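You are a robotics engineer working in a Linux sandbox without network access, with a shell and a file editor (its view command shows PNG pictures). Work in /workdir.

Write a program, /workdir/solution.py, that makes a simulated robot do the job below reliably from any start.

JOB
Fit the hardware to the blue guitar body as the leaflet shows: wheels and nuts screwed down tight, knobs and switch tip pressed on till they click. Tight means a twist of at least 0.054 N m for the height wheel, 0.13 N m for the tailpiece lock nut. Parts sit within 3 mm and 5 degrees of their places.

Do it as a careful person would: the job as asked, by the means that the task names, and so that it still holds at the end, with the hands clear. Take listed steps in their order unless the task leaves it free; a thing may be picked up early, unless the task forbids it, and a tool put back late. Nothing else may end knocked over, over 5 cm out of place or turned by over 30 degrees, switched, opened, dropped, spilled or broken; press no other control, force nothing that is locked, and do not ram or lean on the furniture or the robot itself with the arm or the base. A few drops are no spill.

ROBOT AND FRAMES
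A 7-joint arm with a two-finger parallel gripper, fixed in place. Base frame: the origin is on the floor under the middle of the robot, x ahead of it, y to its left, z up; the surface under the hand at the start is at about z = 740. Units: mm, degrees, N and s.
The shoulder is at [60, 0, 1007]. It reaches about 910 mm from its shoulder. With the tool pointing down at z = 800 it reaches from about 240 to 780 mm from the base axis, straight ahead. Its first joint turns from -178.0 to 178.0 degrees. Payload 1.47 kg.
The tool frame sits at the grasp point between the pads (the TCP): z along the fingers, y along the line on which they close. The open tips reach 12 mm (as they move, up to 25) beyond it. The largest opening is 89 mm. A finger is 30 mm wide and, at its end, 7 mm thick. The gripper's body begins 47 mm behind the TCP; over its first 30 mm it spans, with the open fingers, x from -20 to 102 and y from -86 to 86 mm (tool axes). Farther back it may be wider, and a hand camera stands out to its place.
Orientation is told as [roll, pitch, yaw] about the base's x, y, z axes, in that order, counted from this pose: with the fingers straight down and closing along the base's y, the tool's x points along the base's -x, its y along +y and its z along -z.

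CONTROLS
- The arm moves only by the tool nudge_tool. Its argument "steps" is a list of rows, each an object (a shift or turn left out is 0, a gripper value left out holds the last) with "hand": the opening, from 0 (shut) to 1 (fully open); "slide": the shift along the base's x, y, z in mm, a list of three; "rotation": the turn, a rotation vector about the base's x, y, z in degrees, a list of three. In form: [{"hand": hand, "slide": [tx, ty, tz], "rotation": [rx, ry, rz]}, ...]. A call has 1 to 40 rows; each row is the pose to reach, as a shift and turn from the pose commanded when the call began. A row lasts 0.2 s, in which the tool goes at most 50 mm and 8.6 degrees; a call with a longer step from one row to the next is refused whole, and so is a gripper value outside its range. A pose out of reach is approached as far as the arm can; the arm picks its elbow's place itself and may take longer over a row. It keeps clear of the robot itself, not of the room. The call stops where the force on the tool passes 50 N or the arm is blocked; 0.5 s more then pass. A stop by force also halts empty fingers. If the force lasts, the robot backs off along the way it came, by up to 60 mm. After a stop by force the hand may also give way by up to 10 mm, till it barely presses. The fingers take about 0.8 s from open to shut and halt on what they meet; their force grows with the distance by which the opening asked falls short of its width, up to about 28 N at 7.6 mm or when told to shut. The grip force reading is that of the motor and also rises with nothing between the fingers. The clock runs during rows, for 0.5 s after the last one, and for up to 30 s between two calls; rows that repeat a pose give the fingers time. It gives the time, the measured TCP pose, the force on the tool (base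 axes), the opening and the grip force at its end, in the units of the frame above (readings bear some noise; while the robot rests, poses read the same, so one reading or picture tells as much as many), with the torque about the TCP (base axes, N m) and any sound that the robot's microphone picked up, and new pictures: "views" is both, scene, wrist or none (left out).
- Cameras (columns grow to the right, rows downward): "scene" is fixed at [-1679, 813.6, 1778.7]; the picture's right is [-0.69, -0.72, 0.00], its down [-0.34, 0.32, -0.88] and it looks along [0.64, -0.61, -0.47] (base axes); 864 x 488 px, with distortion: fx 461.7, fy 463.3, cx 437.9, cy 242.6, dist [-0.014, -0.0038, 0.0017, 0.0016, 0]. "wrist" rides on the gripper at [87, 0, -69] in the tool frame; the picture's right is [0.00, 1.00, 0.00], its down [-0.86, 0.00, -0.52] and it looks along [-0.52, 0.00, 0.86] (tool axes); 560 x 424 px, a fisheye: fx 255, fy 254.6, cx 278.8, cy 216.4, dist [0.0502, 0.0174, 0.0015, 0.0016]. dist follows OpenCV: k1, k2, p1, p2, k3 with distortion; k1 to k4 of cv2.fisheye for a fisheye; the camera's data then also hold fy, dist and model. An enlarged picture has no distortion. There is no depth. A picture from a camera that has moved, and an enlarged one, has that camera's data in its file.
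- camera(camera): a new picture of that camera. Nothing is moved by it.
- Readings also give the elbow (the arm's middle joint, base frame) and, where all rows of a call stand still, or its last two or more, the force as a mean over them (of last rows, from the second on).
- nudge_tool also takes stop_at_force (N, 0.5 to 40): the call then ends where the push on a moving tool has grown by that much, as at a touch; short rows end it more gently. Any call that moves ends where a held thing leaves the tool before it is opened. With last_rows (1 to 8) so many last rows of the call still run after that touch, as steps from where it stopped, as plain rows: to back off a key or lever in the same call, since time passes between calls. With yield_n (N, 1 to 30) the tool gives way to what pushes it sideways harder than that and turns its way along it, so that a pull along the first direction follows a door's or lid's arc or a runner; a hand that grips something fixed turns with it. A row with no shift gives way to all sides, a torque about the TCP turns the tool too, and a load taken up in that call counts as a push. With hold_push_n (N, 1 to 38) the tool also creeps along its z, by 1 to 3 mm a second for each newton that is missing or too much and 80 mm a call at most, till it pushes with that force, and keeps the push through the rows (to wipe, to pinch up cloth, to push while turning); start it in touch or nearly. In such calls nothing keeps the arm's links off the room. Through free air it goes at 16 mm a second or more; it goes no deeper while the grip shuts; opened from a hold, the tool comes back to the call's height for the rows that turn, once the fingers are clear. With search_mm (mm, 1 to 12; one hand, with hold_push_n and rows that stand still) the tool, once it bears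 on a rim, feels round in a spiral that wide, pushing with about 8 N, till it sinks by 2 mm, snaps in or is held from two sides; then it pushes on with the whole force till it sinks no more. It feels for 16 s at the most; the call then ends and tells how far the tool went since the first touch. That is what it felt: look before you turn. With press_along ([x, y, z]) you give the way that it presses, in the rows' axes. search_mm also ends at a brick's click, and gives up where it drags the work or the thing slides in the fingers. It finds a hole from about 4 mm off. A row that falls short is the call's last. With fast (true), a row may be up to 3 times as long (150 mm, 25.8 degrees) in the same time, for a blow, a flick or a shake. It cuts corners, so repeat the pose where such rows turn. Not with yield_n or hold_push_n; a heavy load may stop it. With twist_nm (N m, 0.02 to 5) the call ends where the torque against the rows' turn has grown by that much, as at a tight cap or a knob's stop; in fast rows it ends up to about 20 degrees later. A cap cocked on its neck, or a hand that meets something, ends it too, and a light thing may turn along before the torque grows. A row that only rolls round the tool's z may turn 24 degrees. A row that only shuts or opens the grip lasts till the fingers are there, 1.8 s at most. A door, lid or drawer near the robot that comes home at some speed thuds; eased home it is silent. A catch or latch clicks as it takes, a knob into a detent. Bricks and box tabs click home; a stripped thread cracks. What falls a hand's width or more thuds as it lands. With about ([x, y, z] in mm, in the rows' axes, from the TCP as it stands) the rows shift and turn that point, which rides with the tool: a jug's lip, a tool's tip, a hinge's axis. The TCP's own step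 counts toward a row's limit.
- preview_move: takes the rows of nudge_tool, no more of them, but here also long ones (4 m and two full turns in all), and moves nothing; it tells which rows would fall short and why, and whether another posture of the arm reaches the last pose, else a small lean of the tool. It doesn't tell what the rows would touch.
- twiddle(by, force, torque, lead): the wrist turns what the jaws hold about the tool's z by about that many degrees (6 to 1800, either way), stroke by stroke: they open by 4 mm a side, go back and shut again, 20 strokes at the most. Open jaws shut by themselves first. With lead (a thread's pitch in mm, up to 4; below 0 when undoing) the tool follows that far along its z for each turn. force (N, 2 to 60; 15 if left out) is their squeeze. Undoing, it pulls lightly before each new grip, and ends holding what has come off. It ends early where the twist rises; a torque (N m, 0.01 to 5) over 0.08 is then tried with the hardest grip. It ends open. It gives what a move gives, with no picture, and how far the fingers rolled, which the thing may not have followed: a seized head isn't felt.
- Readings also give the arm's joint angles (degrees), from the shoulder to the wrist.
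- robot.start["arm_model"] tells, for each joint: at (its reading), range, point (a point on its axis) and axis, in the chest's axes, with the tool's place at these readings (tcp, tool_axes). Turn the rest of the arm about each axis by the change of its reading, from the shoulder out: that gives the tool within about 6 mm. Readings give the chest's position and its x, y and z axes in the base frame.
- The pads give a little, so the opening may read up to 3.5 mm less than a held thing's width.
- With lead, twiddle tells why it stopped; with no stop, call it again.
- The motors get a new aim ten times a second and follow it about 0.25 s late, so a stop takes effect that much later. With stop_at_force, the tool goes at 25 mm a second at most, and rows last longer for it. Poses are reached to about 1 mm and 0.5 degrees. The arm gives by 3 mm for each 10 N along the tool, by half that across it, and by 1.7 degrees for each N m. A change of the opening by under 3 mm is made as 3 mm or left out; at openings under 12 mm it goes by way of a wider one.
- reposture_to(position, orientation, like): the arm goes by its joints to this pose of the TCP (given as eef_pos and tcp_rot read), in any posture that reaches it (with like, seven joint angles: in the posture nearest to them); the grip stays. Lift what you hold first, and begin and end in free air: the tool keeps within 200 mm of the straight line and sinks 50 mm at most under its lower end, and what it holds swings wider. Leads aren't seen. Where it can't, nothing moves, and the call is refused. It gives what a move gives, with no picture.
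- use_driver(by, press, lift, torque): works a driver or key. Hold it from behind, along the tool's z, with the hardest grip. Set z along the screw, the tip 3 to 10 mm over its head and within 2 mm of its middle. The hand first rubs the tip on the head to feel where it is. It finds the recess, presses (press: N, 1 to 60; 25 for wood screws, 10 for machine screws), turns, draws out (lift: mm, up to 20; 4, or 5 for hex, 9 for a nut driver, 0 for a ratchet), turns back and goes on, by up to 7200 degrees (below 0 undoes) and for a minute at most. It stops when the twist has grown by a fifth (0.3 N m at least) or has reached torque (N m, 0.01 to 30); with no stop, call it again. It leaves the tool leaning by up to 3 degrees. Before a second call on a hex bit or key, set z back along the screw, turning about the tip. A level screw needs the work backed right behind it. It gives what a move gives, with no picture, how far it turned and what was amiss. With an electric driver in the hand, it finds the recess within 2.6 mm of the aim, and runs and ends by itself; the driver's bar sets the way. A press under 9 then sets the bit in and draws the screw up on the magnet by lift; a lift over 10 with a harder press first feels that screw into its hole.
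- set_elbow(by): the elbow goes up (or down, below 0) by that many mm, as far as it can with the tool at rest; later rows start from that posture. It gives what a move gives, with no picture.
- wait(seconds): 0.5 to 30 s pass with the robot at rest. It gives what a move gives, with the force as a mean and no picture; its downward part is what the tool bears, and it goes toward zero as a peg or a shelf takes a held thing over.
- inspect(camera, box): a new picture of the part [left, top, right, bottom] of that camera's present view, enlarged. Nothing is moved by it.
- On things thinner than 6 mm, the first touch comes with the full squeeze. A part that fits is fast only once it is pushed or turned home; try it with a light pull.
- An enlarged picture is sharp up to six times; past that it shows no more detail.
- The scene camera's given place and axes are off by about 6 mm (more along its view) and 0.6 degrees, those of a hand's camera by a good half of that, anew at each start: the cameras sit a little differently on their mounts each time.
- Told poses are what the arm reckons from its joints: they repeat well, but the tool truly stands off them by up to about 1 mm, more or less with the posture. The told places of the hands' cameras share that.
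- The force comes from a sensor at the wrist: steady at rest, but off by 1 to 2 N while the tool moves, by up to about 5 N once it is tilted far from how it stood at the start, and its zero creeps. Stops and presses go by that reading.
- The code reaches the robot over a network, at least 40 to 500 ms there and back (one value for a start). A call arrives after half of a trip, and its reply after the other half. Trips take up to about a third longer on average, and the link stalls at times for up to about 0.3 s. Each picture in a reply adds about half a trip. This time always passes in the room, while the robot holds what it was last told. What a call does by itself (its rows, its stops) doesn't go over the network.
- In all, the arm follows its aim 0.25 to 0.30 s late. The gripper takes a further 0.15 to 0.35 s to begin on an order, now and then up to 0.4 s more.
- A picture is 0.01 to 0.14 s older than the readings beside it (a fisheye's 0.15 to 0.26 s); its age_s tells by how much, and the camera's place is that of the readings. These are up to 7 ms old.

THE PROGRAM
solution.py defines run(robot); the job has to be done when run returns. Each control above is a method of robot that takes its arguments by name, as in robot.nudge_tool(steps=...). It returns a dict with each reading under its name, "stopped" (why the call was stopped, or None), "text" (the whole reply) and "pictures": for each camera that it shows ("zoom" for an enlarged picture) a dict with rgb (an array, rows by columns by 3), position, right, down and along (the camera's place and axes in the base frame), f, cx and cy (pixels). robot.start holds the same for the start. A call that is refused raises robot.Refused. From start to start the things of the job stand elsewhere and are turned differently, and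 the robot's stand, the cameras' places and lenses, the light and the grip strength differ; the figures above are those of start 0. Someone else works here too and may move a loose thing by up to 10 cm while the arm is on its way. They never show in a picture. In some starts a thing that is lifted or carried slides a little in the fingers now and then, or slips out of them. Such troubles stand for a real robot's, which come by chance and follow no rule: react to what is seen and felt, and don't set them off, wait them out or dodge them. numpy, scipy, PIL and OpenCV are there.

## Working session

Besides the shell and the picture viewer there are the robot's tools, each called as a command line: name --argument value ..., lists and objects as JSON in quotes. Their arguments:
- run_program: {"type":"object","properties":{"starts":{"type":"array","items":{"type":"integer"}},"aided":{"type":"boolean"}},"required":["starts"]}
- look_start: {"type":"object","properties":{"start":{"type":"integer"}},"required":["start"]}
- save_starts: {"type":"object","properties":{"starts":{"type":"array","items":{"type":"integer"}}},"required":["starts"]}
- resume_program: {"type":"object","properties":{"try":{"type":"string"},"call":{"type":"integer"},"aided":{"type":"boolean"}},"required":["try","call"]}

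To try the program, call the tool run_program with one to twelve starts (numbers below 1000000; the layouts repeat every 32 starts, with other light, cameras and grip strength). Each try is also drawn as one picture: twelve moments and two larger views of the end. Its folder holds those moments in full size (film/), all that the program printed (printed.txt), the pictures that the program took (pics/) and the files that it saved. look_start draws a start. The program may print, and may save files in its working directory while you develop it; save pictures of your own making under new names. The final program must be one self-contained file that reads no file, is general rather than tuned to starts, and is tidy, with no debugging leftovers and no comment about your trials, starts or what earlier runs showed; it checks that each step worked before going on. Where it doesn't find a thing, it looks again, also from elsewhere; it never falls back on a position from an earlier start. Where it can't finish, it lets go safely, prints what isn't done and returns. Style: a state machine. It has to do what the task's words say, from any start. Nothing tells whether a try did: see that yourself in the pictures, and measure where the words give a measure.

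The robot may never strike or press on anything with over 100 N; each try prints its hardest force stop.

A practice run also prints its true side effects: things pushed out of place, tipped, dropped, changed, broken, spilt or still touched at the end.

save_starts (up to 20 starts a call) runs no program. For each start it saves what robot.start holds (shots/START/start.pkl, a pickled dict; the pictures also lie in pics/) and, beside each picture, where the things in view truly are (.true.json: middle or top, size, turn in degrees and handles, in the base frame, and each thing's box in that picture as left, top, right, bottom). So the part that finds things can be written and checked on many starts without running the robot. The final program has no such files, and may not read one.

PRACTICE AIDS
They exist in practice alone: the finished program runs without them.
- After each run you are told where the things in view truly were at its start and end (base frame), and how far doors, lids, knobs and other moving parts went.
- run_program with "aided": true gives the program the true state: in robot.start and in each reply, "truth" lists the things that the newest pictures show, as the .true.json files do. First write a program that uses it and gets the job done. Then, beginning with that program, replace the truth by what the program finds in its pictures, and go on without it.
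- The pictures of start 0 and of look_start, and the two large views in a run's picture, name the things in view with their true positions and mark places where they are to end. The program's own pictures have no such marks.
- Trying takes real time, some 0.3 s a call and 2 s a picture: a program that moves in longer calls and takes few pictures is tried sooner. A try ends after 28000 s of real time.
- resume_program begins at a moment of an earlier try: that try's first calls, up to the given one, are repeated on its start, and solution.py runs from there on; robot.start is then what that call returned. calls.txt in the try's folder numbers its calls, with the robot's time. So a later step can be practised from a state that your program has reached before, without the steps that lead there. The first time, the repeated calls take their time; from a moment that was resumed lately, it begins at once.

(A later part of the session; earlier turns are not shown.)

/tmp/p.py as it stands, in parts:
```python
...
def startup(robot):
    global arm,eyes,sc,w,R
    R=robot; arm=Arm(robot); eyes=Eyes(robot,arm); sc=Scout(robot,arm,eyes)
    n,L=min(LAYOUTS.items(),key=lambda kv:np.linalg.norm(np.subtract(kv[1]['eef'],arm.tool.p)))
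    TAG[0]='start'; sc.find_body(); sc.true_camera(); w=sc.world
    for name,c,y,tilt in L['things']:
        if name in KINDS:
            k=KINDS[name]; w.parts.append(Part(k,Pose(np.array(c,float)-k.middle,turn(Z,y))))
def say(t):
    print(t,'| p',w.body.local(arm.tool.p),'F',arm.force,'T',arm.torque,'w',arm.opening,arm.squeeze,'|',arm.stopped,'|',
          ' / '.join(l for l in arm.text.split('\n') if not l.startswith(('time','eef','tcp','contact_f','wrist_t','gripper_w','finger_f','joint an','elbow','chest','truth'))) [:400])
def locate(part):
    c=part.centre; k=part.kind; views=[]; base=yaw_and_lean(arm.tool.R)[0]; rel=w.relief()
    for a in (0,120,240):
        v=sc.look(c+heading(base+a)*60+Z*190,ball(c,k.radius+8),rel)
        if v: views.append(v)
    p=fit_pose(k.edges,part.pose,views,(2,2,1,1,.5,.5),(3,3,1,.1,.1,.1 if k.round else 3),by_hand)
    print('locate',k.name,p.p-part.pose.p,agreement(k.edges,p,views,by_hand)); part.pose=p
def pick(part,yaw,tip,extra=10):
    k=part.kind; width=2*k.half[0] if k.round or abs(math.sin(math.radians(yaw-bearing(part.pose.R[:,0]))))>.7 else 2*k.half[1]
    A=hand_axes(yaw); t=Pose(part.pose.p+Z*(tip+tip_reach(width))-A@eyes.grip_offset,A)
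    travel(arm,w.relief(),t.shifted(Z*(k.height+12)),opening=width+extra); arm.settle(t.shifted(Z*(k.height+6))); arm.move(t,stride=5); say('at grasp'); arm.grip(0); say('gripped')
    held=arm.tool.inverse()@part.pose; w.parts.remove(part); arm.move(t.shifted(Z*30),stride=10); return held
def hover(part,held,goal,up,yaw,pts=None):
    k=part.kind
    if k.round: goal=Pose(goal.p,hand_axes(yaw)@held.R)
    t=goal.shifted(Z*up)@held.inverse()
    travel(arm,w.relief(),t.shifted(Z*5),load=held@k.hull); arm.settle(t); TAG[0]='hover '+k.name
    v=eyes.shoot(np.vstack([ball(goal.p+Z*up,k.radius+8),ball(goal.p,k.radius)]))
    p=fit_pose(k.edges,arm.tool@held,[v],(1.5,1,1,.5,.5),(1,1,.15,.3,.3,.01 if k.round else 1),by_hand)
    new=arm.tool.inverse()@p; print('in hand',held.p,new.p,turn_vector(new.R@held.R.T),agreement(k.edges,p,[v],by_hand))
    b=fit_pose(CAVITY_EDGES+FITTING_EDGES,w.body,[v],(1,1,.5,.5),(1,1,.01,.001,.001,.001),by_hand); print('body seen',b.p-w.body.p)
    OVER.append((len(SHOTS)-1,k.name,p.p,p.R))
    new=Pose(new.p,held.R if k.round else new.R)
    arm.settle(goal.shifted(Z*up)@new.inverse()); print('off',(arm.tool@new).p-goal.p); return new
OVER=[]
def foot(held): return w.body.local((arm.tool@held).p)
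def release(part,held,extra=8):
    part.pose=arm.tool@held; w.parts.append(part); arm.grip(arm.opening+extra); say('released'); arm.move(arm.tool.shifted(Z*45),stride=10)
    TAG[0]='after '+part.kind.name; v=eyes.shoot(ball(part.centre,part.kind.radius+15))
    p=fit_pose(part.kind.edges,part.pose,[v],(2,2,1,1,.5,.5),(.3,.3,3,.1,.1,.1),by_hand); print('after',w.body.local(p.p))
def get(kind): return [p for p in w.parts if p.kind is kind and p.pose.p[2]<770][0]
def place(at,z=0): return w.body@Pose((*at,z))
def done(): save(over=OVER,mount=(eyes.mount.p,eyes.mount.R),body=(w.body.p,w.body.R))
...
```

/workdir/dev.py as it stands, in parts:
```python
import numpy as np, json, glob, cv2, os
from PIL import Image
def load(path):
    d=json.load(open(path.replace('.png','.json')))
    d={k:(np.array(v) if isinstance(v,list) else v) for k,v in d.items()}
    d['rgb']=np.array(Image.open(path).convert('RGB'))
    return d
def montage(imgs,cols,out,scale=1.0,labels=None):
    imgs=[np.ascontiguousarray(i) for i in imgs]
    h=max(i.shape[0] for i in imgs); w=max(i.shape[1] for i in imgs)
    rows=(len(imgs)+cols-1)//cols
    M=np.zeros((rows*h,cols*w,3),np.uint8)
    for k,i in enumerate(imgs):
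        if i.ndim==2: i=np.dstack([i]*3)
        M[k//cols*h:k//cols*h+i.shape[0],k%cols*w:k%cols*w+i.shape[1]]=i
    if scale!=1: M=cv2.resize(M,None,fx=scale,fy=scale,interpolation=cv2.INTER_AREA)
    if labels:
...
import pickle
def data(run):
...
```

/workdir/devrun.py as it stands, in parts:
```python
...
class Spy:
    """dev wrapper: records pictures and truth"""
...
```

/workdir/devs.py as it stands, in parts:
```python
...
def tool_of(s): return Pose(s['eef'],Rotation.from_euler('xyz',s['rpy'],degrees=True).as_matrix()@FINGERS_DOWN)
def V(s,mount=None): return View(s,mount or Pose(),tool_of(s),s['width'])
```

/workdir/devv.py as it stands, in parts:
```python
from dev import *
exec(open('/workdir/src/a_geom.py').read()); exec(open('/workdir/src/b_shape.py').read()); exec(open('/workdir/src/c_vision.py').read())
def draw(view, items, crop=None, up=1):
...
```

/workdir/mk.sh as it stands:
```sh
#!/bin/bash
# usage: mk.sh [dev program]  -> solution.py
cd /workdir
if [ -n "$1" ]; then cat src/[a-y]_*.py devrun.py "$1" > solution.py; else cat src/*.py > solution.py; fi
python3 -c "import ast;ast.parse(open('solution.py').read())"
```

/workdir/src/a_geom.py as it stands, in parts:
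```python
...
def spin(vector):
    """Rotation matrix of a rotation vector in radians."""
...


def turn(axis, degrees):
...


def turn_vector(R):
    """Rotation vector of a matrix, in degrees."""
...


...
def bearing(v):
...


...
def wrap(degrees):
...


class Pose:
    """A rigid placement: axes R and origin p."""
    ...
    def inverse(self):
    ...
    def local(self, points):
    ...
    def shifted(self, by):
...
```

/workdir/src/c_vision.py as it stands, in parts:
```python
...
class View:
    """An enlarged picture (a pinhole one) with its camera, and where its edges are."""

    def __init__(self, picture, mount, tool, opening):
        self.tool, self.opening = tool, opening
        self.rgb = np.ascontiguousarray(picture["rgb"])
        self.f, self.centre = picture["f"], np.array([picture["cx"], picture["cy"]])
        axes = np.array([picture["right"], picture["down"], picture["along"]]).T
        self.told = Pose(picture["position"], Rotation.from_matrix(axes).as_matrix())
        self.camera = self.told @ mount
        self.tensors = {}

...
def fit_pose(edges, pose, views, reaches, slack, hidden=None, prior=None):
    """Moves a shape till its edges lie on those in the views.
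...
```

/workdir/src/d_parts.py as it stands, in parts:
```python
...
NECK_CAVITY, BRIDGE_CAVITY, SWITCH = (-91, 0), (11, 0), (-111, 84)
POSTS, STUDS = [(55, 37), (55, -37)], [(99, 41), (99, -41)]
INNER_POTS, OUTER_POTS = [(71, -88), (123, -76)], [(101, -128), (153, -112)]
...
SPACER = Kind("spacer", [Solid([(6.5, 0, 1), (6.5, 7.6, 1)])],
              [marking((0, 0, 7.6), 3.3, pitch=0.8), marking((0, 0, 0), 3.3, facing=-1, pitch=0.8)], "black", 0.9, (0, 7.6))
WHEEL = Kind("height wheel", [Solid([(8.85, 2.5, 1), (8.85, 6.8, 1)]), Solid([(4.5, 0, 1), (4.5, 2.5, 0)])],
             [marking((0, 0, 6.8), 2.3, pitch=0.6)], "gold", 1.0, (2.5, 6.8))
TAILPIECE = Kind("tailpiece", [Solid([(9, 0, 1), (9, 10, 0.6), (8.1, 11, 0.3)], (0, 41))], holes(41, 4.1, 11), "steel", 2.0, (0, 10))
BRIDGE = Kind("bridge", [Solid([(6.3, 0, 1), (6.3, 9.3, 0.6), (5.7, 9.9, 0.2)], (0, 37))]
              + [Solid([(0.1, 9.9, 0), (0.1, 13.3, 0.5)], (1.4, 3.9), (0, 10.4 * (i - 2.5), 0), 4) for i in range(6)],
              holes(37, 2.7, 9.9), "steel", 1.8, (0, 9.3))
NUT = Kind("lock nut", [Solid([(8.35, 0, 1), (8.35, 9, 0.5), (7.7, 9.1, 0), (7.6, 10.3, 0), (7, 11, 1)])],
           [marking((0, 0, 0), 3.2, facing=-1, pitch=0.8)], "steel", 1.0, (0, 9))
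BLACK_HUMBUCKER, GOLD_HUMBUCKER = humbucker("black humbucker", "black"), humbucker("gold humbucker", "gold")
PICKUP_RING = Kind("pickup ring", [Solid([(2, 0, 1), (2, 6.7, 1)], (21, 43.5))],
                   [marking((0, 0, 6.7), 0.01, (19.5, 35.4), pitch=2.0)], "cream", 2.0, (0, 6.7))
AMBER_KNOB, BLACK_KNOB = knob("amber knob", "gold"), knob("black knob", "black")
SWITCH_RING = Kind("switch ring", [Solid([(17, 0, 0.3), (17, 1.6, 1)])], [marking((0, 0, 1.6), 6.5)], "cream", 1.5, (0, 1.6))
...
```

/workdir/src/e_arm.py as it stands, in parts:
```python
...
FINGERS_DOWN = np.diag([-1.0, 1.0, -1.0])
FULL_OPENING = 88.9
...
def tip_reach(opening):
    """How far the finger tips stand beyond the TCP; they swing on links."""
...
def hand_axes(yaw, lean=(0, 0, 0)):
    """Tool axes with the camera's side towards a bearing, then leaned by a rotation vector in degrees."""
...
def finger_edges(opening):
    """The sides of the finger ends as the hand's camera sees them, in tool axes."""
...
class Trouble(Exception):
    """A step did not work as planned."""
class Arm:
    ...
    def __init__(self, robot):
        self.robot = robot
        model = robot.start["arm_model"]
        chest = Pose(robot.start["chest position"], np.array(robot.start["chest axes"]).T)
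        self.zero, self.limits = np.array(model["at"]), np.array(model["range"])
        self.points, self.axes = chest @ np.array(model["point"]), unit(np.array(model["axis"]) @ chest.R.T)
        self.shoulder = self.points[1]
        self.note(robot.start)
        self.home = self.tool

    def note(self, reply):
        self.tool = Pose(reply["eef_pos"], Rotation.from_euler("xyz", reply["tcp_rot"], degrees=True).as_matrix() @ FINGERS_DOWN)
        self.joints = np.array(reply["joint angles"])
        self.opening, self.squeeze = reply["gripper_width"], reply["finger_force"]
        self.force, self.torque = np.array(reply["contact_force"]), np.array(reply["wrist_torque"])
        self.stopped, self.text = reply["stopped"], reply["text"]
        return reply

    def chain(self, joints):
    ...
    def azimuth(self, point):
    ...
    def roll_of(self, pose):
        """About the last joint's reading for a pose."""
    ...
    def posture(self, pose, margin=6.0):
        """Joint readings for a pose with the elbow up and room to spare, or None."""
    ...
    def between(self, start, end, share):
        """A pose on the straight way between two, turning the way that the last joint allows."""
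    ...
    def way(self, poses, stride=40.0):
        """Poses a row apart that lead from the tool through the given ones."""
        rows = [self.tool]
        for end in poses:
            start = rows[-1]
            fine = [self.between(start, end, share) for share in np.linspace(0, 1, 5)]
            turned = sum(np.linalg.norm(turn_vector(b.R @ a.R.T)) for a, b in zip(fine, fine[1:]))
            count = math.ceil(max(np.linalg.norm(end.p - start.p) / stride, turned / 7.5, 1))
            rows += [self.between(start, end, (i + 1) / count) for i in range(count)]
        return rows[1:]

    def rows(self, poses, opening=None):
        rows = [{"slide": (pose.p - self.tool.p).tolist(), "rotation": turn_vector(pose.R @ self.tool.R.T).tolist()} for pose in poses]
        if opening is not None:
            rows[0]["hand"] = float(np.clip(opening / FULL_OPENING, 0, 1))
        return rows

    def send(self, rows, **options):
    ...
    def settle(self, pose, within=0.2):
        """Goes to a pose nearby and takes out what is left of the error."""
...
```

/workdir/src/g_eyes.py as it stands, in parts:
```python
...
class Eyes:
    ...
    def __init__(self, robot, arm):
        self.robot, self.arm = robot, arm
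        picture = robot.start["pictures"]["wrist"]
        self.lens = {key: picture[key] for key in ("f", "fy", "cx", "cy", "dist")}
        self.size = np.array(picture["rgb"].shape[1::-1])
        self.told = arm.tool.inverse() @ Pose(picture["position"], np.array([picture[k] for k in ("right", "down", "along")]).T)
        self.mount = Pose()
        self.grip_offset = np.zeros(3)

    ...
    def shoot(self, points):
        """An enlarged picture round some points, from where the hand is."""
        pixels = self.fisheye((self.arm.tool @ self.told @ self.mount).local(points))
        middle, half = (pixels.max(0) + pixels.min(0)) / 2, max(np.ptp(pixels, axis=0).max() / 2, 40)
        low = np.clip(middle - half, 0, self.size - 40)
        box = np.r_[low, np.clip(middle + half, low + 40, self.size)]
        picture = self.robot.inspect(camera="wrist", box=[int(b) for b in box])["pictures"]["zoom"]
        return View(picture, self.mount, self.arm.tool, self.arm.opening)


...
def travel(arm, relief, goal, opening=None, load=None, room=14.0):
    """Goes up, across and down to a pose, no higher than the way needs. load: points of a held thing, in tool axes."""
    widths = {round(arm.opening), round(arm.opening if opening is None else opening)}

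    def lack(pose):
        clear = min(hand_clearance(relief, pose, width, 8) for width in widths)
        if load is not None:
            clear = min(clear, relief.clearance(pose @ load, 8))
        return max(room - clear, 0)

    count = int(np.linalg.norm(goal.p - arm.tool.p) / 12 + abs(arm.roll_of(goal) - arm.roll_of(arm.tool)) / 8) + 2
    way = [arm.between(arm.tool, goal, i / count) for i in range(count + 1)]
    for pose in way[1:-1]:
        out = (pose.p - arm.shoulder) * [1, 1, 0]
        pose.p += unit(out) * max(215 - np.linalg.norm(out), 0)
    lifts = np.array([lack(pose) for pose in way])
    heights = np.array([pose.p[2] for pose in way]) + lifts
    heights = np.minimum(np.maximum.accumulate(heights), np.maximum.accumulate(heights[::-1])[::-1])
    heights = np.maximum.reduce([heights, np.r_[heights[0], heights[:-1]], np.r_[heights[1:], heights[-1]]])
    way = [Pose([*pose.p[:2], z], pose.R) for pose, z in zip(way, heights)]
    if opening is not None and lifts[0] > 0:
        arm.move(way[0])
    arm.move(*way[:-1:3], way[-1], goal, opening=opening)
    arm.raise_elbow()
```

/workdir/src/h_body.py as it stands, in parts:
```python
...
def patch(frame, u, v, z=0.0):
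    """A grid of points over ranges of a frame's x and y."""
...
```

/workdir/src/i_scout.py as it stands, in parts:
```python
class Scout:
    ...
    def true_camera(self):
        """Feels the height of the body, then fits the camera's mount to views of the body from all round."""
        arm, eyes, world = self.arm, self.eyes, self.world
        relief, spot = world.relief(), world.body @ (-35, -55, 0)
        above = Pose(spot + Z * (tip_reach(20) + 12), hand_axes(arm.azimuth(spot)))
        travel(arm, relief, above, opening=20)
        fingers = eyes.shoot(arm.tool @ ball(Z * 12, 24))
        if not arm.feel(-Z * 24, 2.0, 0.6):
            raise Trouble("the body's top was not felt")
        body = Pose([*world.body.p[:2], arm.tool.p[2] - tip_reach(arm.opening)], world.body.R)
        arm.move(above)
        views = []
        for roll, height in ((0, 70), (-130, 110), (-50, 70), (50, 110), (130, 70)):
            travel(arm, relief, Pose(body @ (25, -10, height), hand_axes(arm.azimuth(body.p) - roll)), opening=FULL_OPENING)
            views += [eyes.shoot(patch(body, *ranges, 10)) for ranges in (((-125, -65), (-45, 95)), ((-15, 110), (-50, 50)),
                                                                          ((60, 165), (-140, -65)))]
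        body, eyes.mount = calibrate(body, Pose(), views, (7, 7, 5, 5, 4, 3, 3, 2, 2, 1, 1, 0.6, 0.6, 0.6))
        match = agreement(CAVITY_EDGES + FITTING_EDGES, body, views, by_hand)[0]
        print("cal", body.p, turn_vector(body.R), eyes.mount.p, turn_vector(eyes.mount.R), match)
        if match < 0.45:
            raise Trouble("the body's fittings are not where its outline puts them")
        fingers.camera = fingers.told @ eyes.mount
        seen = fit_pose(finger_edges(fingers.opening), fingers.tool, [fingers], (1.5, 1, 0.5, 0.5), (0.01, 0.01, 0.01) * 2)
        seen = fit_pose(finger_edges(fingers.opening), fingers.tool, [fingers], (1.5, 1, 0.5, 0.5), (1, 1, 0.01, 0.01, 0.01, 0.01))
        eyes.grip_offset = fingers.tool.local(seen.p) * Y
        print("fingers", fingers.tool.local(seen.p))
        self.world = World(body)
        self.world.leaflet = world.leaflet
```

```bash
cd /workdir
python3 - <<'EOF'
p='src/e_arm.py'; s=open(p).read()
s=s.replace('''        self.note(robot.start)
        self.home = self.tool

    def note(self, reply):
        self.tool = Pose(reply["eef_pos"], Rotation.from_euler("xyz", reply["tcp_rot"], degrees=True).as_matrix() @ FINGERS_DOWN)
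''','''        self.bias = np.zeros(3)
        self.note(robot.start, Pose())
        self.home = self.tool

    def note(self, reply, aim):
        """Takes in a reply. The tool lands within a millimetre of its aim; a larger gap means that the aim has moved."""
        axes = Rotation.from_euler("xyz", reply["tcp_rot"], degrees=True).as_matrix() @ FINGERS_DOWN
        self.tool = Pose(reply["eef_pos"] - self.bias, axes)
        shift, twist = self.tool.p - aim.p, turn_vector(axes @ aim.R.T)
        shift *= np.where(np.abs(shift) > 1.1, 1, 0.2)
        twist *= 1 if np.abs(twist).max() > 0.7 else 0.2
        self.aim = Pose(aim.p + shift, spin(np.radians(twist)) @ aim.R)
''')
s=s.replace('''        self.stopped, self.text = reply["stopped"], reply["text"]
        return reply
''','''        self.stopped, self.text = reply["stopped"], reply["text"]
''')
s=s.replace("        rows = [self.tool]\n","        rows = [self.aim]\n")
a=s.index('    def rows(self'); 
s=s[:a]+'''    def send(self, poses, opening=None, **options):
        """One call, with a row for each pose."""
        start = self.aim
        rows = [{"slide": (pose.p - start.p).tolist(), "rotation": turn_vector(pose.R @ start.R.T).tolist()} for pose in poses]
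        if opening is not None:
            rows[0]["hand"] = float(np.clip(opening / FULL_OPENING, 0, 1))
        self.note(self.robot.nudge_tool(steps=rows, **options), poses[-1])

    def move(self, *poses, opening=None, stride=40.0):
        """Goes through poses in free air."""
        left = self.way(poses, stride)
        while left:
            count = 1
            while count < min(len(left), 39) and np.linalg.norm(turn_vector(left[count].R @ self.aim.R.T)) < 170:
                count += 1
            self.send(left[:count] + [left[count - 1]], opening)
            if self.stopped or np.linalg.norm(self.tool.p - left[count - 1].p) > 12:
                raise Trouble(f"the arm did not get where it was sent ({self.stopped})")
            left, opening = left[count:], None

    def raise_elbow(self):
        """Rolls of the tool make the elbow sink sideways; this brings it back up."""
        upright = self.posture(self.tool, 0)
        if upright is not None and np.abs(self.joints - upright)[[2, 4]].max() > 20:
            self.note(self.robot.set_elbow(by=100), self.aim)

    def grip(self, opening):
        self.send([self.aim] * 3, opening)

    def feel(self, shift, force, stride=1.0):
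        """Moves by a shift till something pushes back; tells whether it did."""
        count = min(40, math.ceil(np.linalg.norm(shift) / stride))
        self.send([self.aim.shifted(shift * (i + 1) / count) for i in range(count)], stop_at_force=force)
        return bool(self.stopped)

    def twiddle(self, **options):
        self.note(self.robot.twiddle(**options), self.aim)


'''
open(p,'w').write(s)

p='src/c_vision.py'; s=open(p).read()
s=s.replace('''    def __init__(self, picture, mount, tool, opening):
        self.tool, self.opening = tool, opening
''','''    def __init__(self, picture, seat, mount, opening):
''')
s=s.replace('''        self.camera = self.told @ mount
''','''        self.camera, self.tool, self.opening = self.told @ mount, self.told @ seat.inverse(), opening
''')
open(p,'w').write(s)

p='src/g_eyes.py'; s=open(p).read()
s=s.replace("self.told = arm.tool.inverse() @","self.seat = arm.tool.inverse() @").replace("self.told","self.seat")
s=s.replace("View(picture, self.mount, self.arm.tool, self.arm.opening)","View(picture, self.seat, self.mount, self.arm.opening)")
s=s.replace("way = [arm.between(arm.tool, goal","way = [arm.between(arm.aim, goal")
open(p,'w').write(s)

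p='src/i_scout.py'; s=open(p).read()
a=s.index('        body = Pose([*world.body.p[:2]'); b=s.index('        body, eyes.mount = calibrate')
s=s[:a]+'''        body = Pose([*world.body.p[:2], arm.tool.p[2] - tip_reach(arm.opening)], world.body.R)
        arm.move(above)
        views, tools = [], []
        for roll, height in ((-30, 70), (-150, 110), (-90, 70), (30, 110), (150, 70), (90, 110)):
            travel(arm, relief, Pose(body @ (25, -10, height), hand_axes(arm.azimuth(body.p) - roll)), opening=FULL_OPENING)
            tools.append(arm.tool)
            views += [eyes.shoot(patch(body, *ranges, 10)) for ranges in (((-125, 35), (-45, 95)), ((45, 165), (-140, 50)))]
        seats = [tool.inverse() @ view.told for tool, view in zip(tools, views[::2])]
        eyes.seat = Pose(np.mean([seat.p for seat in seats], 0), Rotation.from_matrix([seat.R for seat in seats]).mean().as_matrix())
        arm.bias = np.mean([tool.p - (view.told @ eyes.seat.inverse()).p for tool, view in zip(tools, views[::2])], 0)
        arm.aim = arm.aim.shifted(-arm.bias)
'''+s[b:]
a=s.index('        fingers.camera = '); b=s.index('        seen = fit_pose(finger_edges(fingers.opening), fingers.tool, [fingers], (1.5, 1, 0.5, 0.5), (1, 1')
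s=s[:a]+'''        fingers.camera, fingers.tool = fingers.told @ eyes.mount, fingers.told @ eyes.seat.inverse()
'''+s[b:]
s=s.replace('print("fingers", fingers.tool.local(seen.p))','print("fingers", fingers.tool.local(seen.p), eyes.seat.p, arm.bias)')
open(p,'w').write(s)

s=open('devs.py').read()
s=s.replace("def V(s,mount=None): return View(s,mount or Pose(),tool_of(s),s['width'])","SEAT=Pose([86.6,0,-68.6],np.array([[0,1,0],[-.8563,0,-.5165],[-.5165,0,.8563]]).T)\ndef V(s,mount=None): return View(s,SEAT,mount or Pose(),s['width'])")
open('devs.py','w').write(s)
s=open('mech.py').read()
s=s.replace("arm.settle(t.shifted(Z*(k.height+6))); ","").replace("; arm.settle(t); TAG","; arm.move(t); TAG").replace("fit_pose(k.edges,arm.tool@held,[v]","fit_pose(k.edges,v.tool@held,[v]").replace("new=arm.tool.inverse()@p","new=v.tool.inverse()@p").replace("arm.settle(goal","arm.move(goal")
s=s.replace("if not l.startswith(('time',","if not l.startswith(('joints allow','stopped','mean f','time',").replace("arm.stopped,'|'","(arm.stopped or '')[:60],'|'")
open('mech.py','w').write(s)
EOF
cat > p_m1.py <<'EOF'
def run(robot):
    robot=Spy(robot); startup(robot); yaw=bearing(w.body.R[:,1]); ux=yaw-90
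    for at in STUDS:
        p=get(SPACER); locate(p); h=pick(p,yaw,0.6); h=hover(p,h,place(at),29,yaw)
        arm.feel(-Z*32,4); print(foot(h)); release(p,h)
    for at in POSTS:
        p=get(WHEEL); locate(p); h=pick(p,yaw,0.6); h=hover(p,h,place(at),22,yaw)
        arm.feel(-Z*22,3,.6); print(foot(h))
        arm.twiddle(by=1800,lead=0.7,force=15,torque=0.075); say('twiddle'); print(foot(h)); release(p,h,2)
    for k,at,up in ((TAILPIECE,(99,0),29),(BRIDGE,(55,0),22)):
        p=get(k); locate(p); y=bearing(p.pose.R[:,1]); y=min((y,y+180),key=lambda a:abs(wrap(a-arm.azimuth(p.centre))))
        h=pick(p,y,0.8); g=min((place(at),place(at)@Pose(R=turn(Z,180))),key=lambda g:abs(arm.roll_of(g@h.inverse())))
        h=hover(p,h,g,up,yaw); arm.feel(-Z*25,5); say('down'); print(foot(h)); release(p,h)
    for at in STUDS:
        p=get(NUT); locate(p); h=pick(p,yaw,0.8); h=hover(p,h,place(at),29,yaw)
        arm.feel(-Z*14,3,.6); say('down'); print(foot(h))
        for i in range(3):
            arm.twiddle(by=1800,lead=1.0,force=15,torque=0.17); say('twiddle'); print(foot(h))
            if arm.stopped: break
        release(p,h,2)
    for k,at in ((BLACK_HUMBUCKER,BRIDGE_CAVITY),(GOLD_HUMBUCKER,NECK_CAVITY)):
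        p=get(k); locate(p); y=bearing(p.pose.R[:,1]); y=min((y,y+180),key=lambda a:abs(wrap(a-arm.azimuth(p.centre))))
        h=pick(p,y,19); g=min((place(at),place(at)@Pose(R=turn(Z,180))),key=lambda g:abs(arm.roll_of(g@h.inverse())))
        h=hover(p,h,g,4,yaw); arm.feel(-Z*25,5); say('down'); print(foot(h)); release(p,h)
    for at in (BRIDGE_CAVITY,NECK_CAVITY):
        p=get(PICKUP_RING); locate(p); y=bearing(p.pose.R[:,1])
        h=pick(p,y,0.6); g=min((place(at),place(at)@Pose(R=turn(Z,180))),key=lambda g:abs(arm.roll_of(g@h.inverse())))
        h=hover(p,h,g,15,yaw); arm.feel(-Z*18,5); say('down'); print(foot(h)); release(p,h)
    for k,at in ((AMBER_KNOB,INNER_POTS[0]),(AMBER_KNOB,INNER_POTS[1]),(BLACK_KNOB,OUTER_POTS[0])):
        p=get(k); locate(p); h=pick(p,yaw,2); h=hover(p,h,place(at),14,yaw)
        for f in (3,8,14,20):
            arm.feel(-Z*14,f,.5); say(f'down {f}'); print(foot(h))
        release(p,h)
    p=get(SWITCH_RING); locate(p); h=pick(p,yaw,-2); h=hover(p,h,place(SWITCH),25,yaw); arm.feel(-Z*28,4); say('down'); print(foot(h)); release(p,h)
    done()
EOF
cat /tmp/lay.py mech.py p_m1.py > /tmp/p.py; ./mk.sh /tmp/p.py
```

```text
(no output)
```

run_program --starts '[12]' --aided true

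```text
start 12: the program crashed; ended at 0 s after 0 calls; force stops 0; side effects: none; picture: runs/017_start12/film.png
truly, at the start (base frame, mm): gold humbucker middle [527.0, 368.0, 766.0], turned -156.0 degrees; pickup ring middle [436.0, 340.0, 764.0], turned -90.0 degrees; black humbucker middle [551.0, 260.0, 766.0], turned -90.0 degrees; pickup ring middle [436.0, 260.0, 764.0], turned -90.0 degrees; saddle bridge middle [319.0, 354.0, 760.0], turned 31.0 degrees; tailpiece middle [321.0, 270.0, 758.0], turned -90.0 degrees; tailpiece spacer middle [368.0, -340.0, 765.0], turned -90.0 degrees; tailpiece spacer middle [368.0, -395.0, 765.0], turned -90.0 degrees; switch ring middle [336.0, -465.0, 762.0], turned -90.0 degrees; height wheel middle [311.0, -340.0, 764.0], turned -90.0 degrees; tailpiece lock nut middle [326.0, -305.0, 758.0], turned 107.0 degrees; height wheel middle [311.0, -395.0, 764.0], turned -90.0 degrees; tailpiece lock nut middle [437.0, -385.0, 758.0], turned -40.0 degrees; amber speed knob middle [274.0, -402.0, 760.0], turned -1.0 degrees; amber speed knob middle [407.0, -332.0, 760.0], turned -46.0 degrees; black speed knob middle [455.0, -315.0, 760.0], turned -117.0 degrees
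truly, at the end (base frame, mm): gold humbucker middle [527.0, 368.0, 766.0], turned -156.0 degrees; pickup ring middle [436.0, 340.0, 764.0], turned -90.0 degrees; black humbucker middle [551.0, 260.0, 766.0], turned -90.0 degrees; pickup ring middle [436.0, 260.0, 764.0], turned -90.0 degrees; saddle bridge middle [319.0, 354.0, 760.0], turned 31.0 degrees; tailpiece middle [321.0, 270.0, 758.0], turned -90.0 degrees; tailpiece spacer middle [368.0, -340.0, 765.0], turned -90.0 degrees; tailpiece spacer middle [368.0, -395.0, 765.0], turned -90.0 degrees; switch ring middle [336.0, -465.0, 762.0], turned -90.0 degrees; height wheel middle [311.0, -340.0, 764.0], turned -90.0 degrees; tailpiece lock nut middle [326.0, -305.0, 758.0], turned 107.0 degrees; height wheel middle [311.0, -395.0, 764.0], turned -90.0 degrees; tailpiece lock nut middle [437.0, -385.0, 758.0], turned -40.0 degrees; amber speed knob middle [274.0, -402.0, 760.0], turned -1.0 degrees; amber speed knob middle [407.0, -332.0, 760.0], turned -46.0 degrees; black speed knob middle [455.0, -315.0, 760.0], turned -117.0 degrees
Traceback (most recent call last):
  File "solution.py", line 1033, in run
    robot=Spy(robot); startup(robot); yaw=bearing(w.body.R[:,1]); ux=yaw-90
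                      ~~~~~~~^^^^^^^
  File "solution.py", line 992, in startup
    TAG[0]='start'; sc.find_body(); sc.true_camera(); w=sc.world
                    ~~~~~~~~~~~~^^
  File "solution.py", line 911, in find_body
    camera = arm.tool @ eyes.told
                        ^^^^^^^^^
AttributeError: 'Eyes' object has no attribute 'told'
```

```bash
cd /workdir && grep -v "^at grasp\|^released\|^body seen" runs/017_start12/printed.txt | sed 's/np.float64//g; s/\([0-9]\.[0-9][0-9]\)[0-9]*/\1/g; s/stopped in row \([0-9]*\).*by as much a/row\1/' | cut -c1-210
```

```text
Traceback (most recent call last):
  File "solution.py", line 1033, in run
    robot=Spy(robot); startup(robot); yaw=bearing(w.body.R[:,1]); ux=yaw-90
                      ~~~~~~~^^^^^^^
  File "solution.py", line 992, in startup
    TAG[0]='start'; sc.find_body(); sc.true_camera(); w=sc.world
                    ~~~~~~~~~~~~^^
  File "solution.py", line 911, in find_body
    camera = arm.tool @ eyes.told
                        ^^^^^^^^^
AttributeError: 'Eyes' object has no attribute 'told'
```

```bash
cd /workdir && sed -i 's/eyes\.told/eyes.seat/' src/i_scout.py && grep -n "told" src/*.py | grep -v "view.told\|fingers.told\|self.told" ; python3 -c "import pyflakes" 2>&1; cat /tmp/lay.py mech.py p_m1.py > /tmp/p.py; ./mk.sh /tmp/p.py
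cat > pr <<'EOF'
#!/bin/bash
# print a run's log compactly: pr 018 [grep -v pattern]
f=$(ls -d /workdir/runs/$1* | tail -1)/printed.txt
grep -v "${2:-@@@}" $f | sed 's/np.float64//g; s/\([0-9]\.[0-9][0-9]\)[0-9]*/\1/g; s/stopped in row \([0-9]*\): the force on the tool changed by as/row\1/; s/  */ /g' | cut -c1-${W:-200}
EOF
chmod +x pr
```

```text
Traceback (most recent call last):
  File "<string>", line 1, in <module>
    import pyflakes
ModuleNotFoundError: No module named 'pyflakes'
```

run_program --starts '[12]' --aided true

```text
start 12: the program ran to its end; ended at 1067 s after 371 calls; force stops 0; side effects: none; picture: runs/018_start12/film.png
truly, at the start (base frame, mm): gold humbucker middle [527.0, 368.0, 766.0], turned -156.0 degrees; pickup ring middle [436.0, 340.0, 764.0], turned -90.0 degrees; black humbucker middle [551.0, 260.0, 766.0], turned -90.0 degrees; pickup ring middle [436.0, 260.0, 764.0], turned -90.0 degrees; saddle bridge middle [319.0, 354.0, 760.0], turned 31.0 degrees; tailpiece middle [321.0, 270.0, 758.0], turned -90.0 degrees; tailpiece spacer middle [368.0, -340.0, 765.0], turned -90.0 degrees; tailpiece spacer middle [368.0, -395.0, 765.0], turned -90.0 degrees; switch ring middle [336.0, -465.0, 762.0], turned -90.0 degrees; height wheel middle [311.0, -340.0, 764.0], turned -90.0 degrees; tailpiece lock nut middle [326.0, -305.0, 758.0], turned 107.0 degrees; height wheel middle [311.0, -395.0, 764.0], turned -90.0 degrees; tailpiece lock nut middle [437.0, -385.0, 758.0], turned -40.0 degrees; amber speed knob middle [274.0, -402.0, 760.0], turned -1.0 degrees; amber speed knob middle [407.0, -332.0, 760.0], turned -46.0 degrees; black speed knob middle [455.0, -315.0, 760.0], turned -117.0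 degrees
truly, at the end (base frame, mm): gold humbucker middle [437.0, 27.0, 794.0], turned 90.0 degrees; pickup ring middle [435.0, -75.0, 800.0], turned -90.0 degrees; black humbucker middle [435.0, -75.0, 794.0], turned -90.0 degrees; pickup ring middle [437.0, 27.0, 800.0], turned -90.0 degrees; saddle bridge middle [436.0, -119.0, 808.0], turned -90.0 degrees; tailpiece middle [437.0, -163.0, 810.0], turned -90.0 degrees; tailpiece spacer middle [478.0, -163.0, 801.0], turned -93.0 degrees; tailpiece spacer middle [396.0, -163.0, 801.0], turned -90.0 degrees; switch ring middle [520.0, 48.0, 798.0], turned -90.0 degrees; height wheel middle [490.0, -111.0, 800.0], turned 116.0 degrees; tailpiece lock nut middle [477.0, -163.0, 821.0], turned 96.0 degrees; height wheel middle [399.0, -119.0, 801.0], turned -67.0 degrees; tailpiece lock nut middle [395.0, -163.0, 821.0], turned -39.0 degrees; amber speed knob middle [350.0, -134.0, 812.0], turned -7.0 degrees; amber speed knob middle [360.0, -187.0, 807.0], turned -47.0 degrees; black speed knob middle [308.0, -165.0, 807.0], turned -115.0 degrees
s much a | 
[123.38 -75.61  11.22]
down 14 | p [123.33 -74.66  37.87] F [ 0.4  0.8 -0.3] T [-0.11  0.05 -0.01] w 24.9 28.4 | stopped in row 15: the force on the tool changed by as much  | 
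[123.48 -75.41  10.62]
down 20 | p [122.83 -75.57  29.68] F [-7.6  4.3 13.4] T [-0.05  0.2   0.01] w 24.9 27.7 |  | 
[122.98 -76.37   2.43]
released | p [122.83 -75.76  30.78] F [ 0.1  0.9 -0.3] T [-0.12  0.01 -0.02] w 32.9 0.1 |  | 
after [123.01 -76.31   3.12]
locate black knob [ 0.57 -0.07  0.78] (np.float64(0.8071110484628267), np.float64(423.0))
at grasp | p [250.93  19.31 -17.08] F [0.4 1.1 0. ] T [-0.15  0.06 -0.01] w 35.5 0.0 |  | 
gripped | p [251.02  18.81 -17.08] F [0.3 0.9 0. ] T [-0.14  0.03 -0.02] w 23.2 27.3 |  | 
in hand [ 0.04  0.11 26.62] [-0.03  0.13 26.64] [0. 0. 0.] (np.float64(0.9316166958901327), np.float64(108.4))
body seen [-0.32  0.05  0.  ]
off [-0.45  0.09 13.58]
down 3 | p [ 101.07 -128.3    30.32] F [0.1 1.2 0.3] T [-0.16  0.01 -0.01] w 23.2 28.3 | stopped in row 24: the force on the tool changed by as much  | 
[ 101.21 -128.35    3.68]
down 8 | p [ 101.17 -128.3    30.32] F [0.1 1.2 0.6] T [-0.15  0.01 -0.01] w 23.2 27.9 | stopped in row 7: the force on the tool changed by as much a | 
[ 101.31 -128.35    3.68]
down 14 | p [ 101.17 -128.1    30.22] F [-0.2  1.2  1. ] T [-0.15  0.01 -0.02] w 23.2 27.9 | stopped in row 11: the force on the tool changed by as much  | 
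[ 101.31 -128.15    3.58]
down 20 | p [ 101.17 -128.1    30.12] F [0.1 1.2 1.6] T [-0.14  0.07 -0.02] w 23.2 27.7 | stopped in row 15: the force on the tool changed by as much  | 
[ 101.31 -128.15    3.48]
released | p [ 101.17 -128.1    30.12] F [ 0.2  1.2 -0.1] T [-0.17  0.03 -0.02] w 31.5 0.0 |  | 
after [ 101.18 -128.14    3.27]
locate switch ring [ 0.76 -0.21  0.33] (np.float64(0.8254900822095407), np.float64(376.0))
at grasp | p [ 400.56 -100.04  -13.96] F [ 0.5  1.  -0.4] T [-0.15  0.06  0.  ] w 44.5 0.1 |  | 
gripped | p [400.66 -99.94 -13.76] F [ 0.4  1.2 -0.2] T [-0.16  0.07  0.  ] w 34.0 27.1 |  | 
in hand [-0.47  0.08 22.07] [-0.98  0.1  22.05] [ 0.05 -0.04  0.  ] (np.float64(0.845586976206624), np.float64(131.0))
body seen [ 0.41 -0.51 -0.  ]
off [-0.06  0.25 25.15]
down | p [-111.38   85.24   24.5 ] F [0.2 1.1 0.1] T [-0.16  0.03 -0.01] w 34.0 27.5 | stopped in row 25: the force on the tool changed by as much  | 
[-111.35   84.24    2.45]
released | p [-111.38   85.24   24.5 ] F [ 0.3  1.1 -0.2] T [-0.15  0.05  0.01] w 42.0 0.0 |  | 
after [-111.26   84.24    0.45]
```

```bash
cd /workdir && ./pr 018 "^at grasp\|^released\|^body seen\|^gripped"
```

```text
cal [435.95 -64.09 797.51] [ 0.05 -0.03 -89.83] [ 0.57 -0.41 -3.54] [-0.38 -0.06 -0.03] 0.72
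fingers [0.16 0.02 0. ] [ 86.58 -0.01 -68.79] [0.37 0.45 0. ]
locate spacer [ 0.5 -0.24 0.73] ((0.79), (301.0))
in hand [ 0.25 0.23 25.37] [-0.52 0.29 25.36] [-0. 0.01 -0. ] ((0.75), (91.0))
off [-0.03 -0.04 29.01]
[99.24 41.29 25.51]
after [99.23 41.28 26.04]
locate spacer [0.62 0.03 0.53] ((0.78), (303.0))
in hand [ 0.42 0.01 25.77] [-0.3 0.2 25.76] [-0. 0.01 -0. ] ((0.76), (93.0))
off [-0.7 -0.24 29.18]
[ 99.44 -40.91 -0.02]
after [ 99.28 -40.85 -1.25]
locate height wheel [ 0.29 -0.26 0.53] ((0.44), (411.0))
in hand [-0.04 -0.2 26.07] [-0.77 0.08 26.05] [-0. -0. -0.] ((0.55), (143.0))
off [ 0.2 -0.26 21.92]
[55.36 37.51 18.22]
twiddle | p [54.48 39.55 41.07] F [ 0.4 -1. 0.1] T [-0.1 0.05 0.01] w 3.2 25.6 | the grip shut on nothing | fingers rolled: 170.0 / strokes: 2
[54.7 38.78 15.01]
after [54.7 38.79 14.48]
locate height wheel [ 0.34 -0.22 0.59] ((0.44), (410.0))
in hand [ 0.45 0.2 25.61] [-0.04 0.17 25.6 ] [0.01 0.01 0. ] ((0.62), (143.0))
off [-0.32 -0.32 22.03]
[ 54.97 -37.42 1.93]
twiddle | p [ 54.65 -36.96 24.83] F [0.2 0.7 0.3] T [-0.1 0.02 -0.01] w 26.8 0.0 | the twist at the wrist rose to the torque asked for | fingers rolled: 1031.0 / strokes: 8
[ 54.68 -37.34 -0.77]
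after [ 54.68 -37.3 0.23]
locate tailpiece [-0.4 -0.01 0.06] ((0.57), (627.5))
in hand [-0.03 0.3 25.84] [-0.37 0.16 25.83] [ 0. 0. -0.13] ((0.61), (181.10))
off [-0.24 0.12 28.88]
down | p [98.86 0.41 32.91] F [0.3 0.4 0.7] T [-0.06 0.08 0. ] w 18.1 27.8 | row25 much | 
[98.88 0.06 7.08]
after [98.62 0.09 6.86]
locate bridge [-0.44 -0.17 0.05] ((0.61), (824.19))
in hand [ 0.17 -0.28 25.7 ] [ 0.44 -0.19 25.72] [-0.01 0.03 -0.13] ((0.47), (250.20))
off [ 0.36 0.43 21.48]
down | p [54.76 0.05 44. ] F [-0.2 0.4 0.2] T [-0.05 0. 0. ] w 12.7 27.6 | row5 much a | 
[54.57 0.43 18.28]
after [54.62 0.42 18.44]
locate lock nut [ 0.31 -0.09 0.2 ] ((0.60), (496.5))
in hand [ 0.24 -0.05 26. ] [-0.43 0.04 25.98] [0. 0. 0.] ((0.47), (132.0))
off [ 0.29 -0.24 28.69]
down | p [99.08 41.42 50.17] F [0.1 1. 0.4] T [-0.12 0.05 -0.01] w 15.6 28.3 | row10 much | 
[99.03 41.01 24.19]
twiddle | p [99.18 40.82 48.37] F [0. 0.5 0.1] T [-0.07 -0.02 -0.01] w 25.3 0.1 | | fingers rolled: 1080.0 / strokes: 7
[99.1 41.1 22.39]
twiddle | p [98.88 41.02 45.57] F [ 0.5 1. -0.2] T [-0.15 0.09 -0.02] w 25.3 0.2 | | fingers rolled: 900.0 / strokes: 6
[98.62 41.53 19.59]
twiddle | p [99.08 40.52 44.48] F [ 0.4 1. -0.1] T [-0.14 0.06 0. ] w 25.3 0.1 | the twist at the wrist rose to the torque asked for | fingers rolled: 183.0 / strokes: 4
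[98.8 39.89 18.5 ]
after [98.86 39.93 18.18]
locate lock nut [0.2 0. 0.44] ((0.65), (500.0))
in hand [ 0.06 0.14 26.16] [-0.5 0.18 26.13] [ 0.02 -0.02 -0. ] ((0.67), (147.5))
off [ 0.68 -0.07 28.81]
down | p [ 98.83 -40.27 51.04] F [ 0.9 1.3 -0.2] T [-0.19 0.1 -0.03] w 15.6 27.2 | row7 much a | 
[ 99.06 -40.8 24.91]
twiddle | p [ 98.83 -41.68 45.94] F [ 0.4 1.3 -0.3] T [-0.18 0.06 -0.03] w 24.9 0.1 | | fingers rolled: 1080.0 / strokes: 7
[ 98.65 -41.15 19.81]
twiddle | p [ 98.73 -41.08 43.74] F [ 0.5 1.5 -0.5] T [-0.21 0.07 -0.02] w 25.3 0.0 | | fingers rolled: 720.0 / strokes: 7
[ 98.83 -40.65 17.61]
twiddle | p [ 98.83 -41.38 43.94] F [ 0.6 1.1 -0.3] T [-0.15 0.09 -0.01] w 25.3 0.1 | the twist at the wrist rose to the torque asked for | fingers rolled: 325.0 / strokes: 4
[ 98.26 -41.41 17.81]
after [ 98.3 -41.29 18.25]
locate black humbucker [-0.37 0.22 0.52] ((0.65), (611.5))
in hand [-0.37 -0.17 42.98] [-0.73 -0.08 43.01] [0.03 0.06 0.02] ((0.66), (194.0))
off [-0.48 -0.27 3.78]
down | p [11.26 0.78 41.29] F [ 0.3 1.4 -2. ] T [-0.19 0.08 -0.01] w 38.0 28.1 | row7 much a | 
[11.27 0.02 -1.72]
after [11.34 0.04 -2.47]
locate gold humbucker [-0.39 0.1 -0.07] ((0.64), (607.5))
in hand [-0.03 -0.38 43.36] [-0.68 -0.01 43.33] [ 0.01 0.08 -0.01] ((0.66), (195.0))
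off [-0.39 0.65 3.74]
down | p [-91.44 0.68 26.57] F [ 0.1 1.3 -0.3] T [-0.2 0.09 0. ] w 38.0 28.4 | row24 much | 
[-91.3 0.05 -16.75]
after [-91.17 0.01 -17.27]
locate pickup ring [-0.42 0.13 0.69] ((0.76), (796.0))
in hand [-0.55 -0.17 24.36] [-0.95 0.04 24.3 ] [-0.01 -0.2 0.04] ((0.62), (242.0))
off [ 0.35 -0.39 15.1 ]
down | p [11.26 1.28 34.29] F [-0.1 1. 0.4] T [-0.13 0.1 0. ] w 45.6 27.5 | row8 much a | 
[11.39 0.35 10. ]
after [11.33 0.27 10.78]
locate pickup ring [-0.31 0. 0.79] ((0.74), (805.0))
in hand [ 0.26 0.33 23.86] [-0.22 0.26 23.85] [-0.01 -0.1 -0.11] ((0.51), (256.0))
off [-0.26 -0.58 15.52]
down | p [-91.04 0.68 24.07] F [ 0.5 1.1 -0.2] T [-0.18 0.04 -0.02] w 45.6 27.7 | row18 much | 
[-90.82 0.44 0.22]
after [-90.73 0.6 -0.31]
locate amber knob [ 0.53 -0.61 0.64] ((0.90), (423.4))
in hand [ 0.05 -0.59 27.26] [-1.07 0.01 27.22] [-0.02 0. -0. ] ((0.93), (136.2))
off [-0.1 -0.46 14.46]
down 3 | p [ 71.29 -87.1 37.98] F [0.4 0.7 0. ] T [-0.12 0.06 0. ] w 24.9 28.6 | row9 much a | 
[ 71.26 -88.19 10.76]
down 8 | p [ 71.29 -87.2 37.88] F [-0.2 1.3 0.6] T [-0.12 0.07 -0.02] w 24.9 28.0 | row7 much a | 
[ 71.26 -88.29 10.66]
down 14 | p [ 71.39 -86.4 36.88] F [0. 1.2 0.5] T [-0.14 0.03 -0.01] w 24.9 28.2 | row14 much | 
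[ 71.36 -87.49 9.66]
down 20 | p [ 70.8 -84.9 33.17] F [3.3 1. 0. ] T [-0.11 0.01 -0.02] w 24.9 27.7 | row26 much | 
[ 70.77 -85.8 5.95]
after [ 70.75 -85.82 6.47]
locate amber knob [ 0.45 -0.19 0.81] ((0.84), (422.59))
in hand [-0.13 0.19 27.29] [-0.78 0.1 27.25] [-0.04 -0. -0. ] ((0.95), (136.6))
off [ 0.08 -0.18 14.22]
down 3 | p [123.03 -75.06 38.48] F [ 0.2 0.6 -0.1] T [-0.09 0.02 -0.02] w 24.9 27.4 | row9 much a | 
[123.18 -75.81 11.22]
down 8 | p [123.23 -74.86 38.48] F [0.5 0.7 0.4] T [-0.11 0.08 -0.01] w 24.9 27.8 | row9 much a | 
[123.38 -75.61 11.22]
down 14 | p [123.33 -74.66 37.87] F [ 0.4 0.8 -0.3] T [-0.11 0.05 -0.01] w 24.9 28.4 | row15 much | 
[123.48 -75.41 10.62]
down 20 | p [122.83 -75.57 29.68] F [-7.6 4.3 13.4] T [-0.05 0.2 0.01] w 24.9 27.7 | | 
[122.98 -76.37 2.43]
after [123.01 -76.31 3.12]
locate black knob [ 0.57 -0.07 0.78] ((0.80), (423.0))
in hand [ 0.04 0.11 26.62] [-0.03 0.13 26.64] [0. 0. 0.] ((0.93), (108.4))
off [-0.45 0.09 13.58]
down 3 | p [ 101.07 -128.3 30.32] F [0.1 1.2 0.3] T [-0.16 0.01 -0.01] w 23.2 28.3 | row24 much | 
[ 101.21 -128.35 3.68]
down 8 | p [ 101.17 -128.3 30.32] F [0.1 1.2 0.6] T [-0.15 0.01 -0.01] w 23.2 27.9 | row7 much a | 
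[ 101.31 -128.35 3.68]
down 14 | p [ 101.17 -128.1 30.22] F [-0.2 1.2 1. ] T [-0.15 0.01 -0.02] w 23.2 27.9 | row11 much | 
[ 101.31 -128.15 3.58]
down 20 | p [ 101.17 -128.1 30.12] F [0.1 1.2 1.6] T [-0.14 0.07 -0.02] w 23.2 27.7 | row15 much | 
[ 101.31 -128.15 3.48]
after [ 101.18 -128.14 3.27]
locate switch ring [ 0.76 -0.21 0.33] ((0.82), (376.0))
in hand [-0.47 0.08 22.07] [-0.98 0.1 22.05] [ 0.05 -0.04 0. ] ((0.84), (131.0))
off [-0.06 0.25 25.15]
down | p [-111.38 85.24 24.5 ] F [0.2 1.1 0.1] T [-0.16 0.03 -0.01] w 34.0 27.5 | row25 much | 
[-111.35 84.24 2.45]
after [-111.26 84.24 0.45]
```

View /workdir/runs/018_start12/film.png

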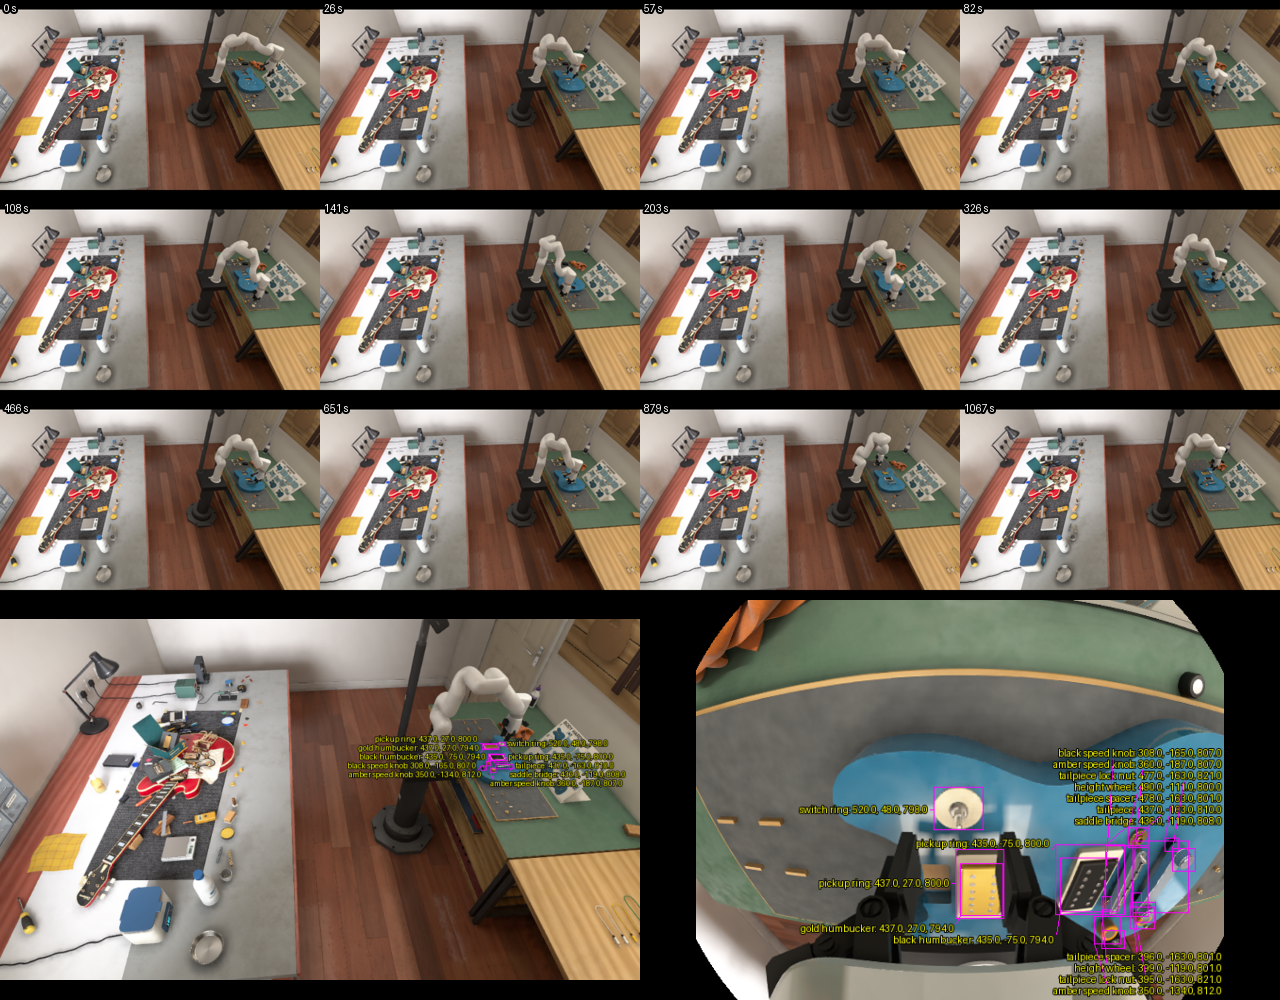

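```bash
cd /workdir && ls runs/018_start12/film; grep -i -c "click\|sound" runs/018_start12/printed.txt; python3 -c "
from dev import *
d=data('018')
S=[s for k,s in enumerate(d['shots']) if (s['tag'].startswith(('hover','after')) and d['shots'][k-1]['tag']!=s['tag'])]
montage([s['rgb'] for s in S],8,'/tmp/a.png',0.45,[s['tag'] for s in S])"
```

```text
00_0s.png
01_26s.png
02_57s.png
03_82s.png
04_108s.png
05_141s.png
06_203s.png
07_326s.png
08_466s.png
09_651s.png
10_879s.png
11_1067s.png
0
```

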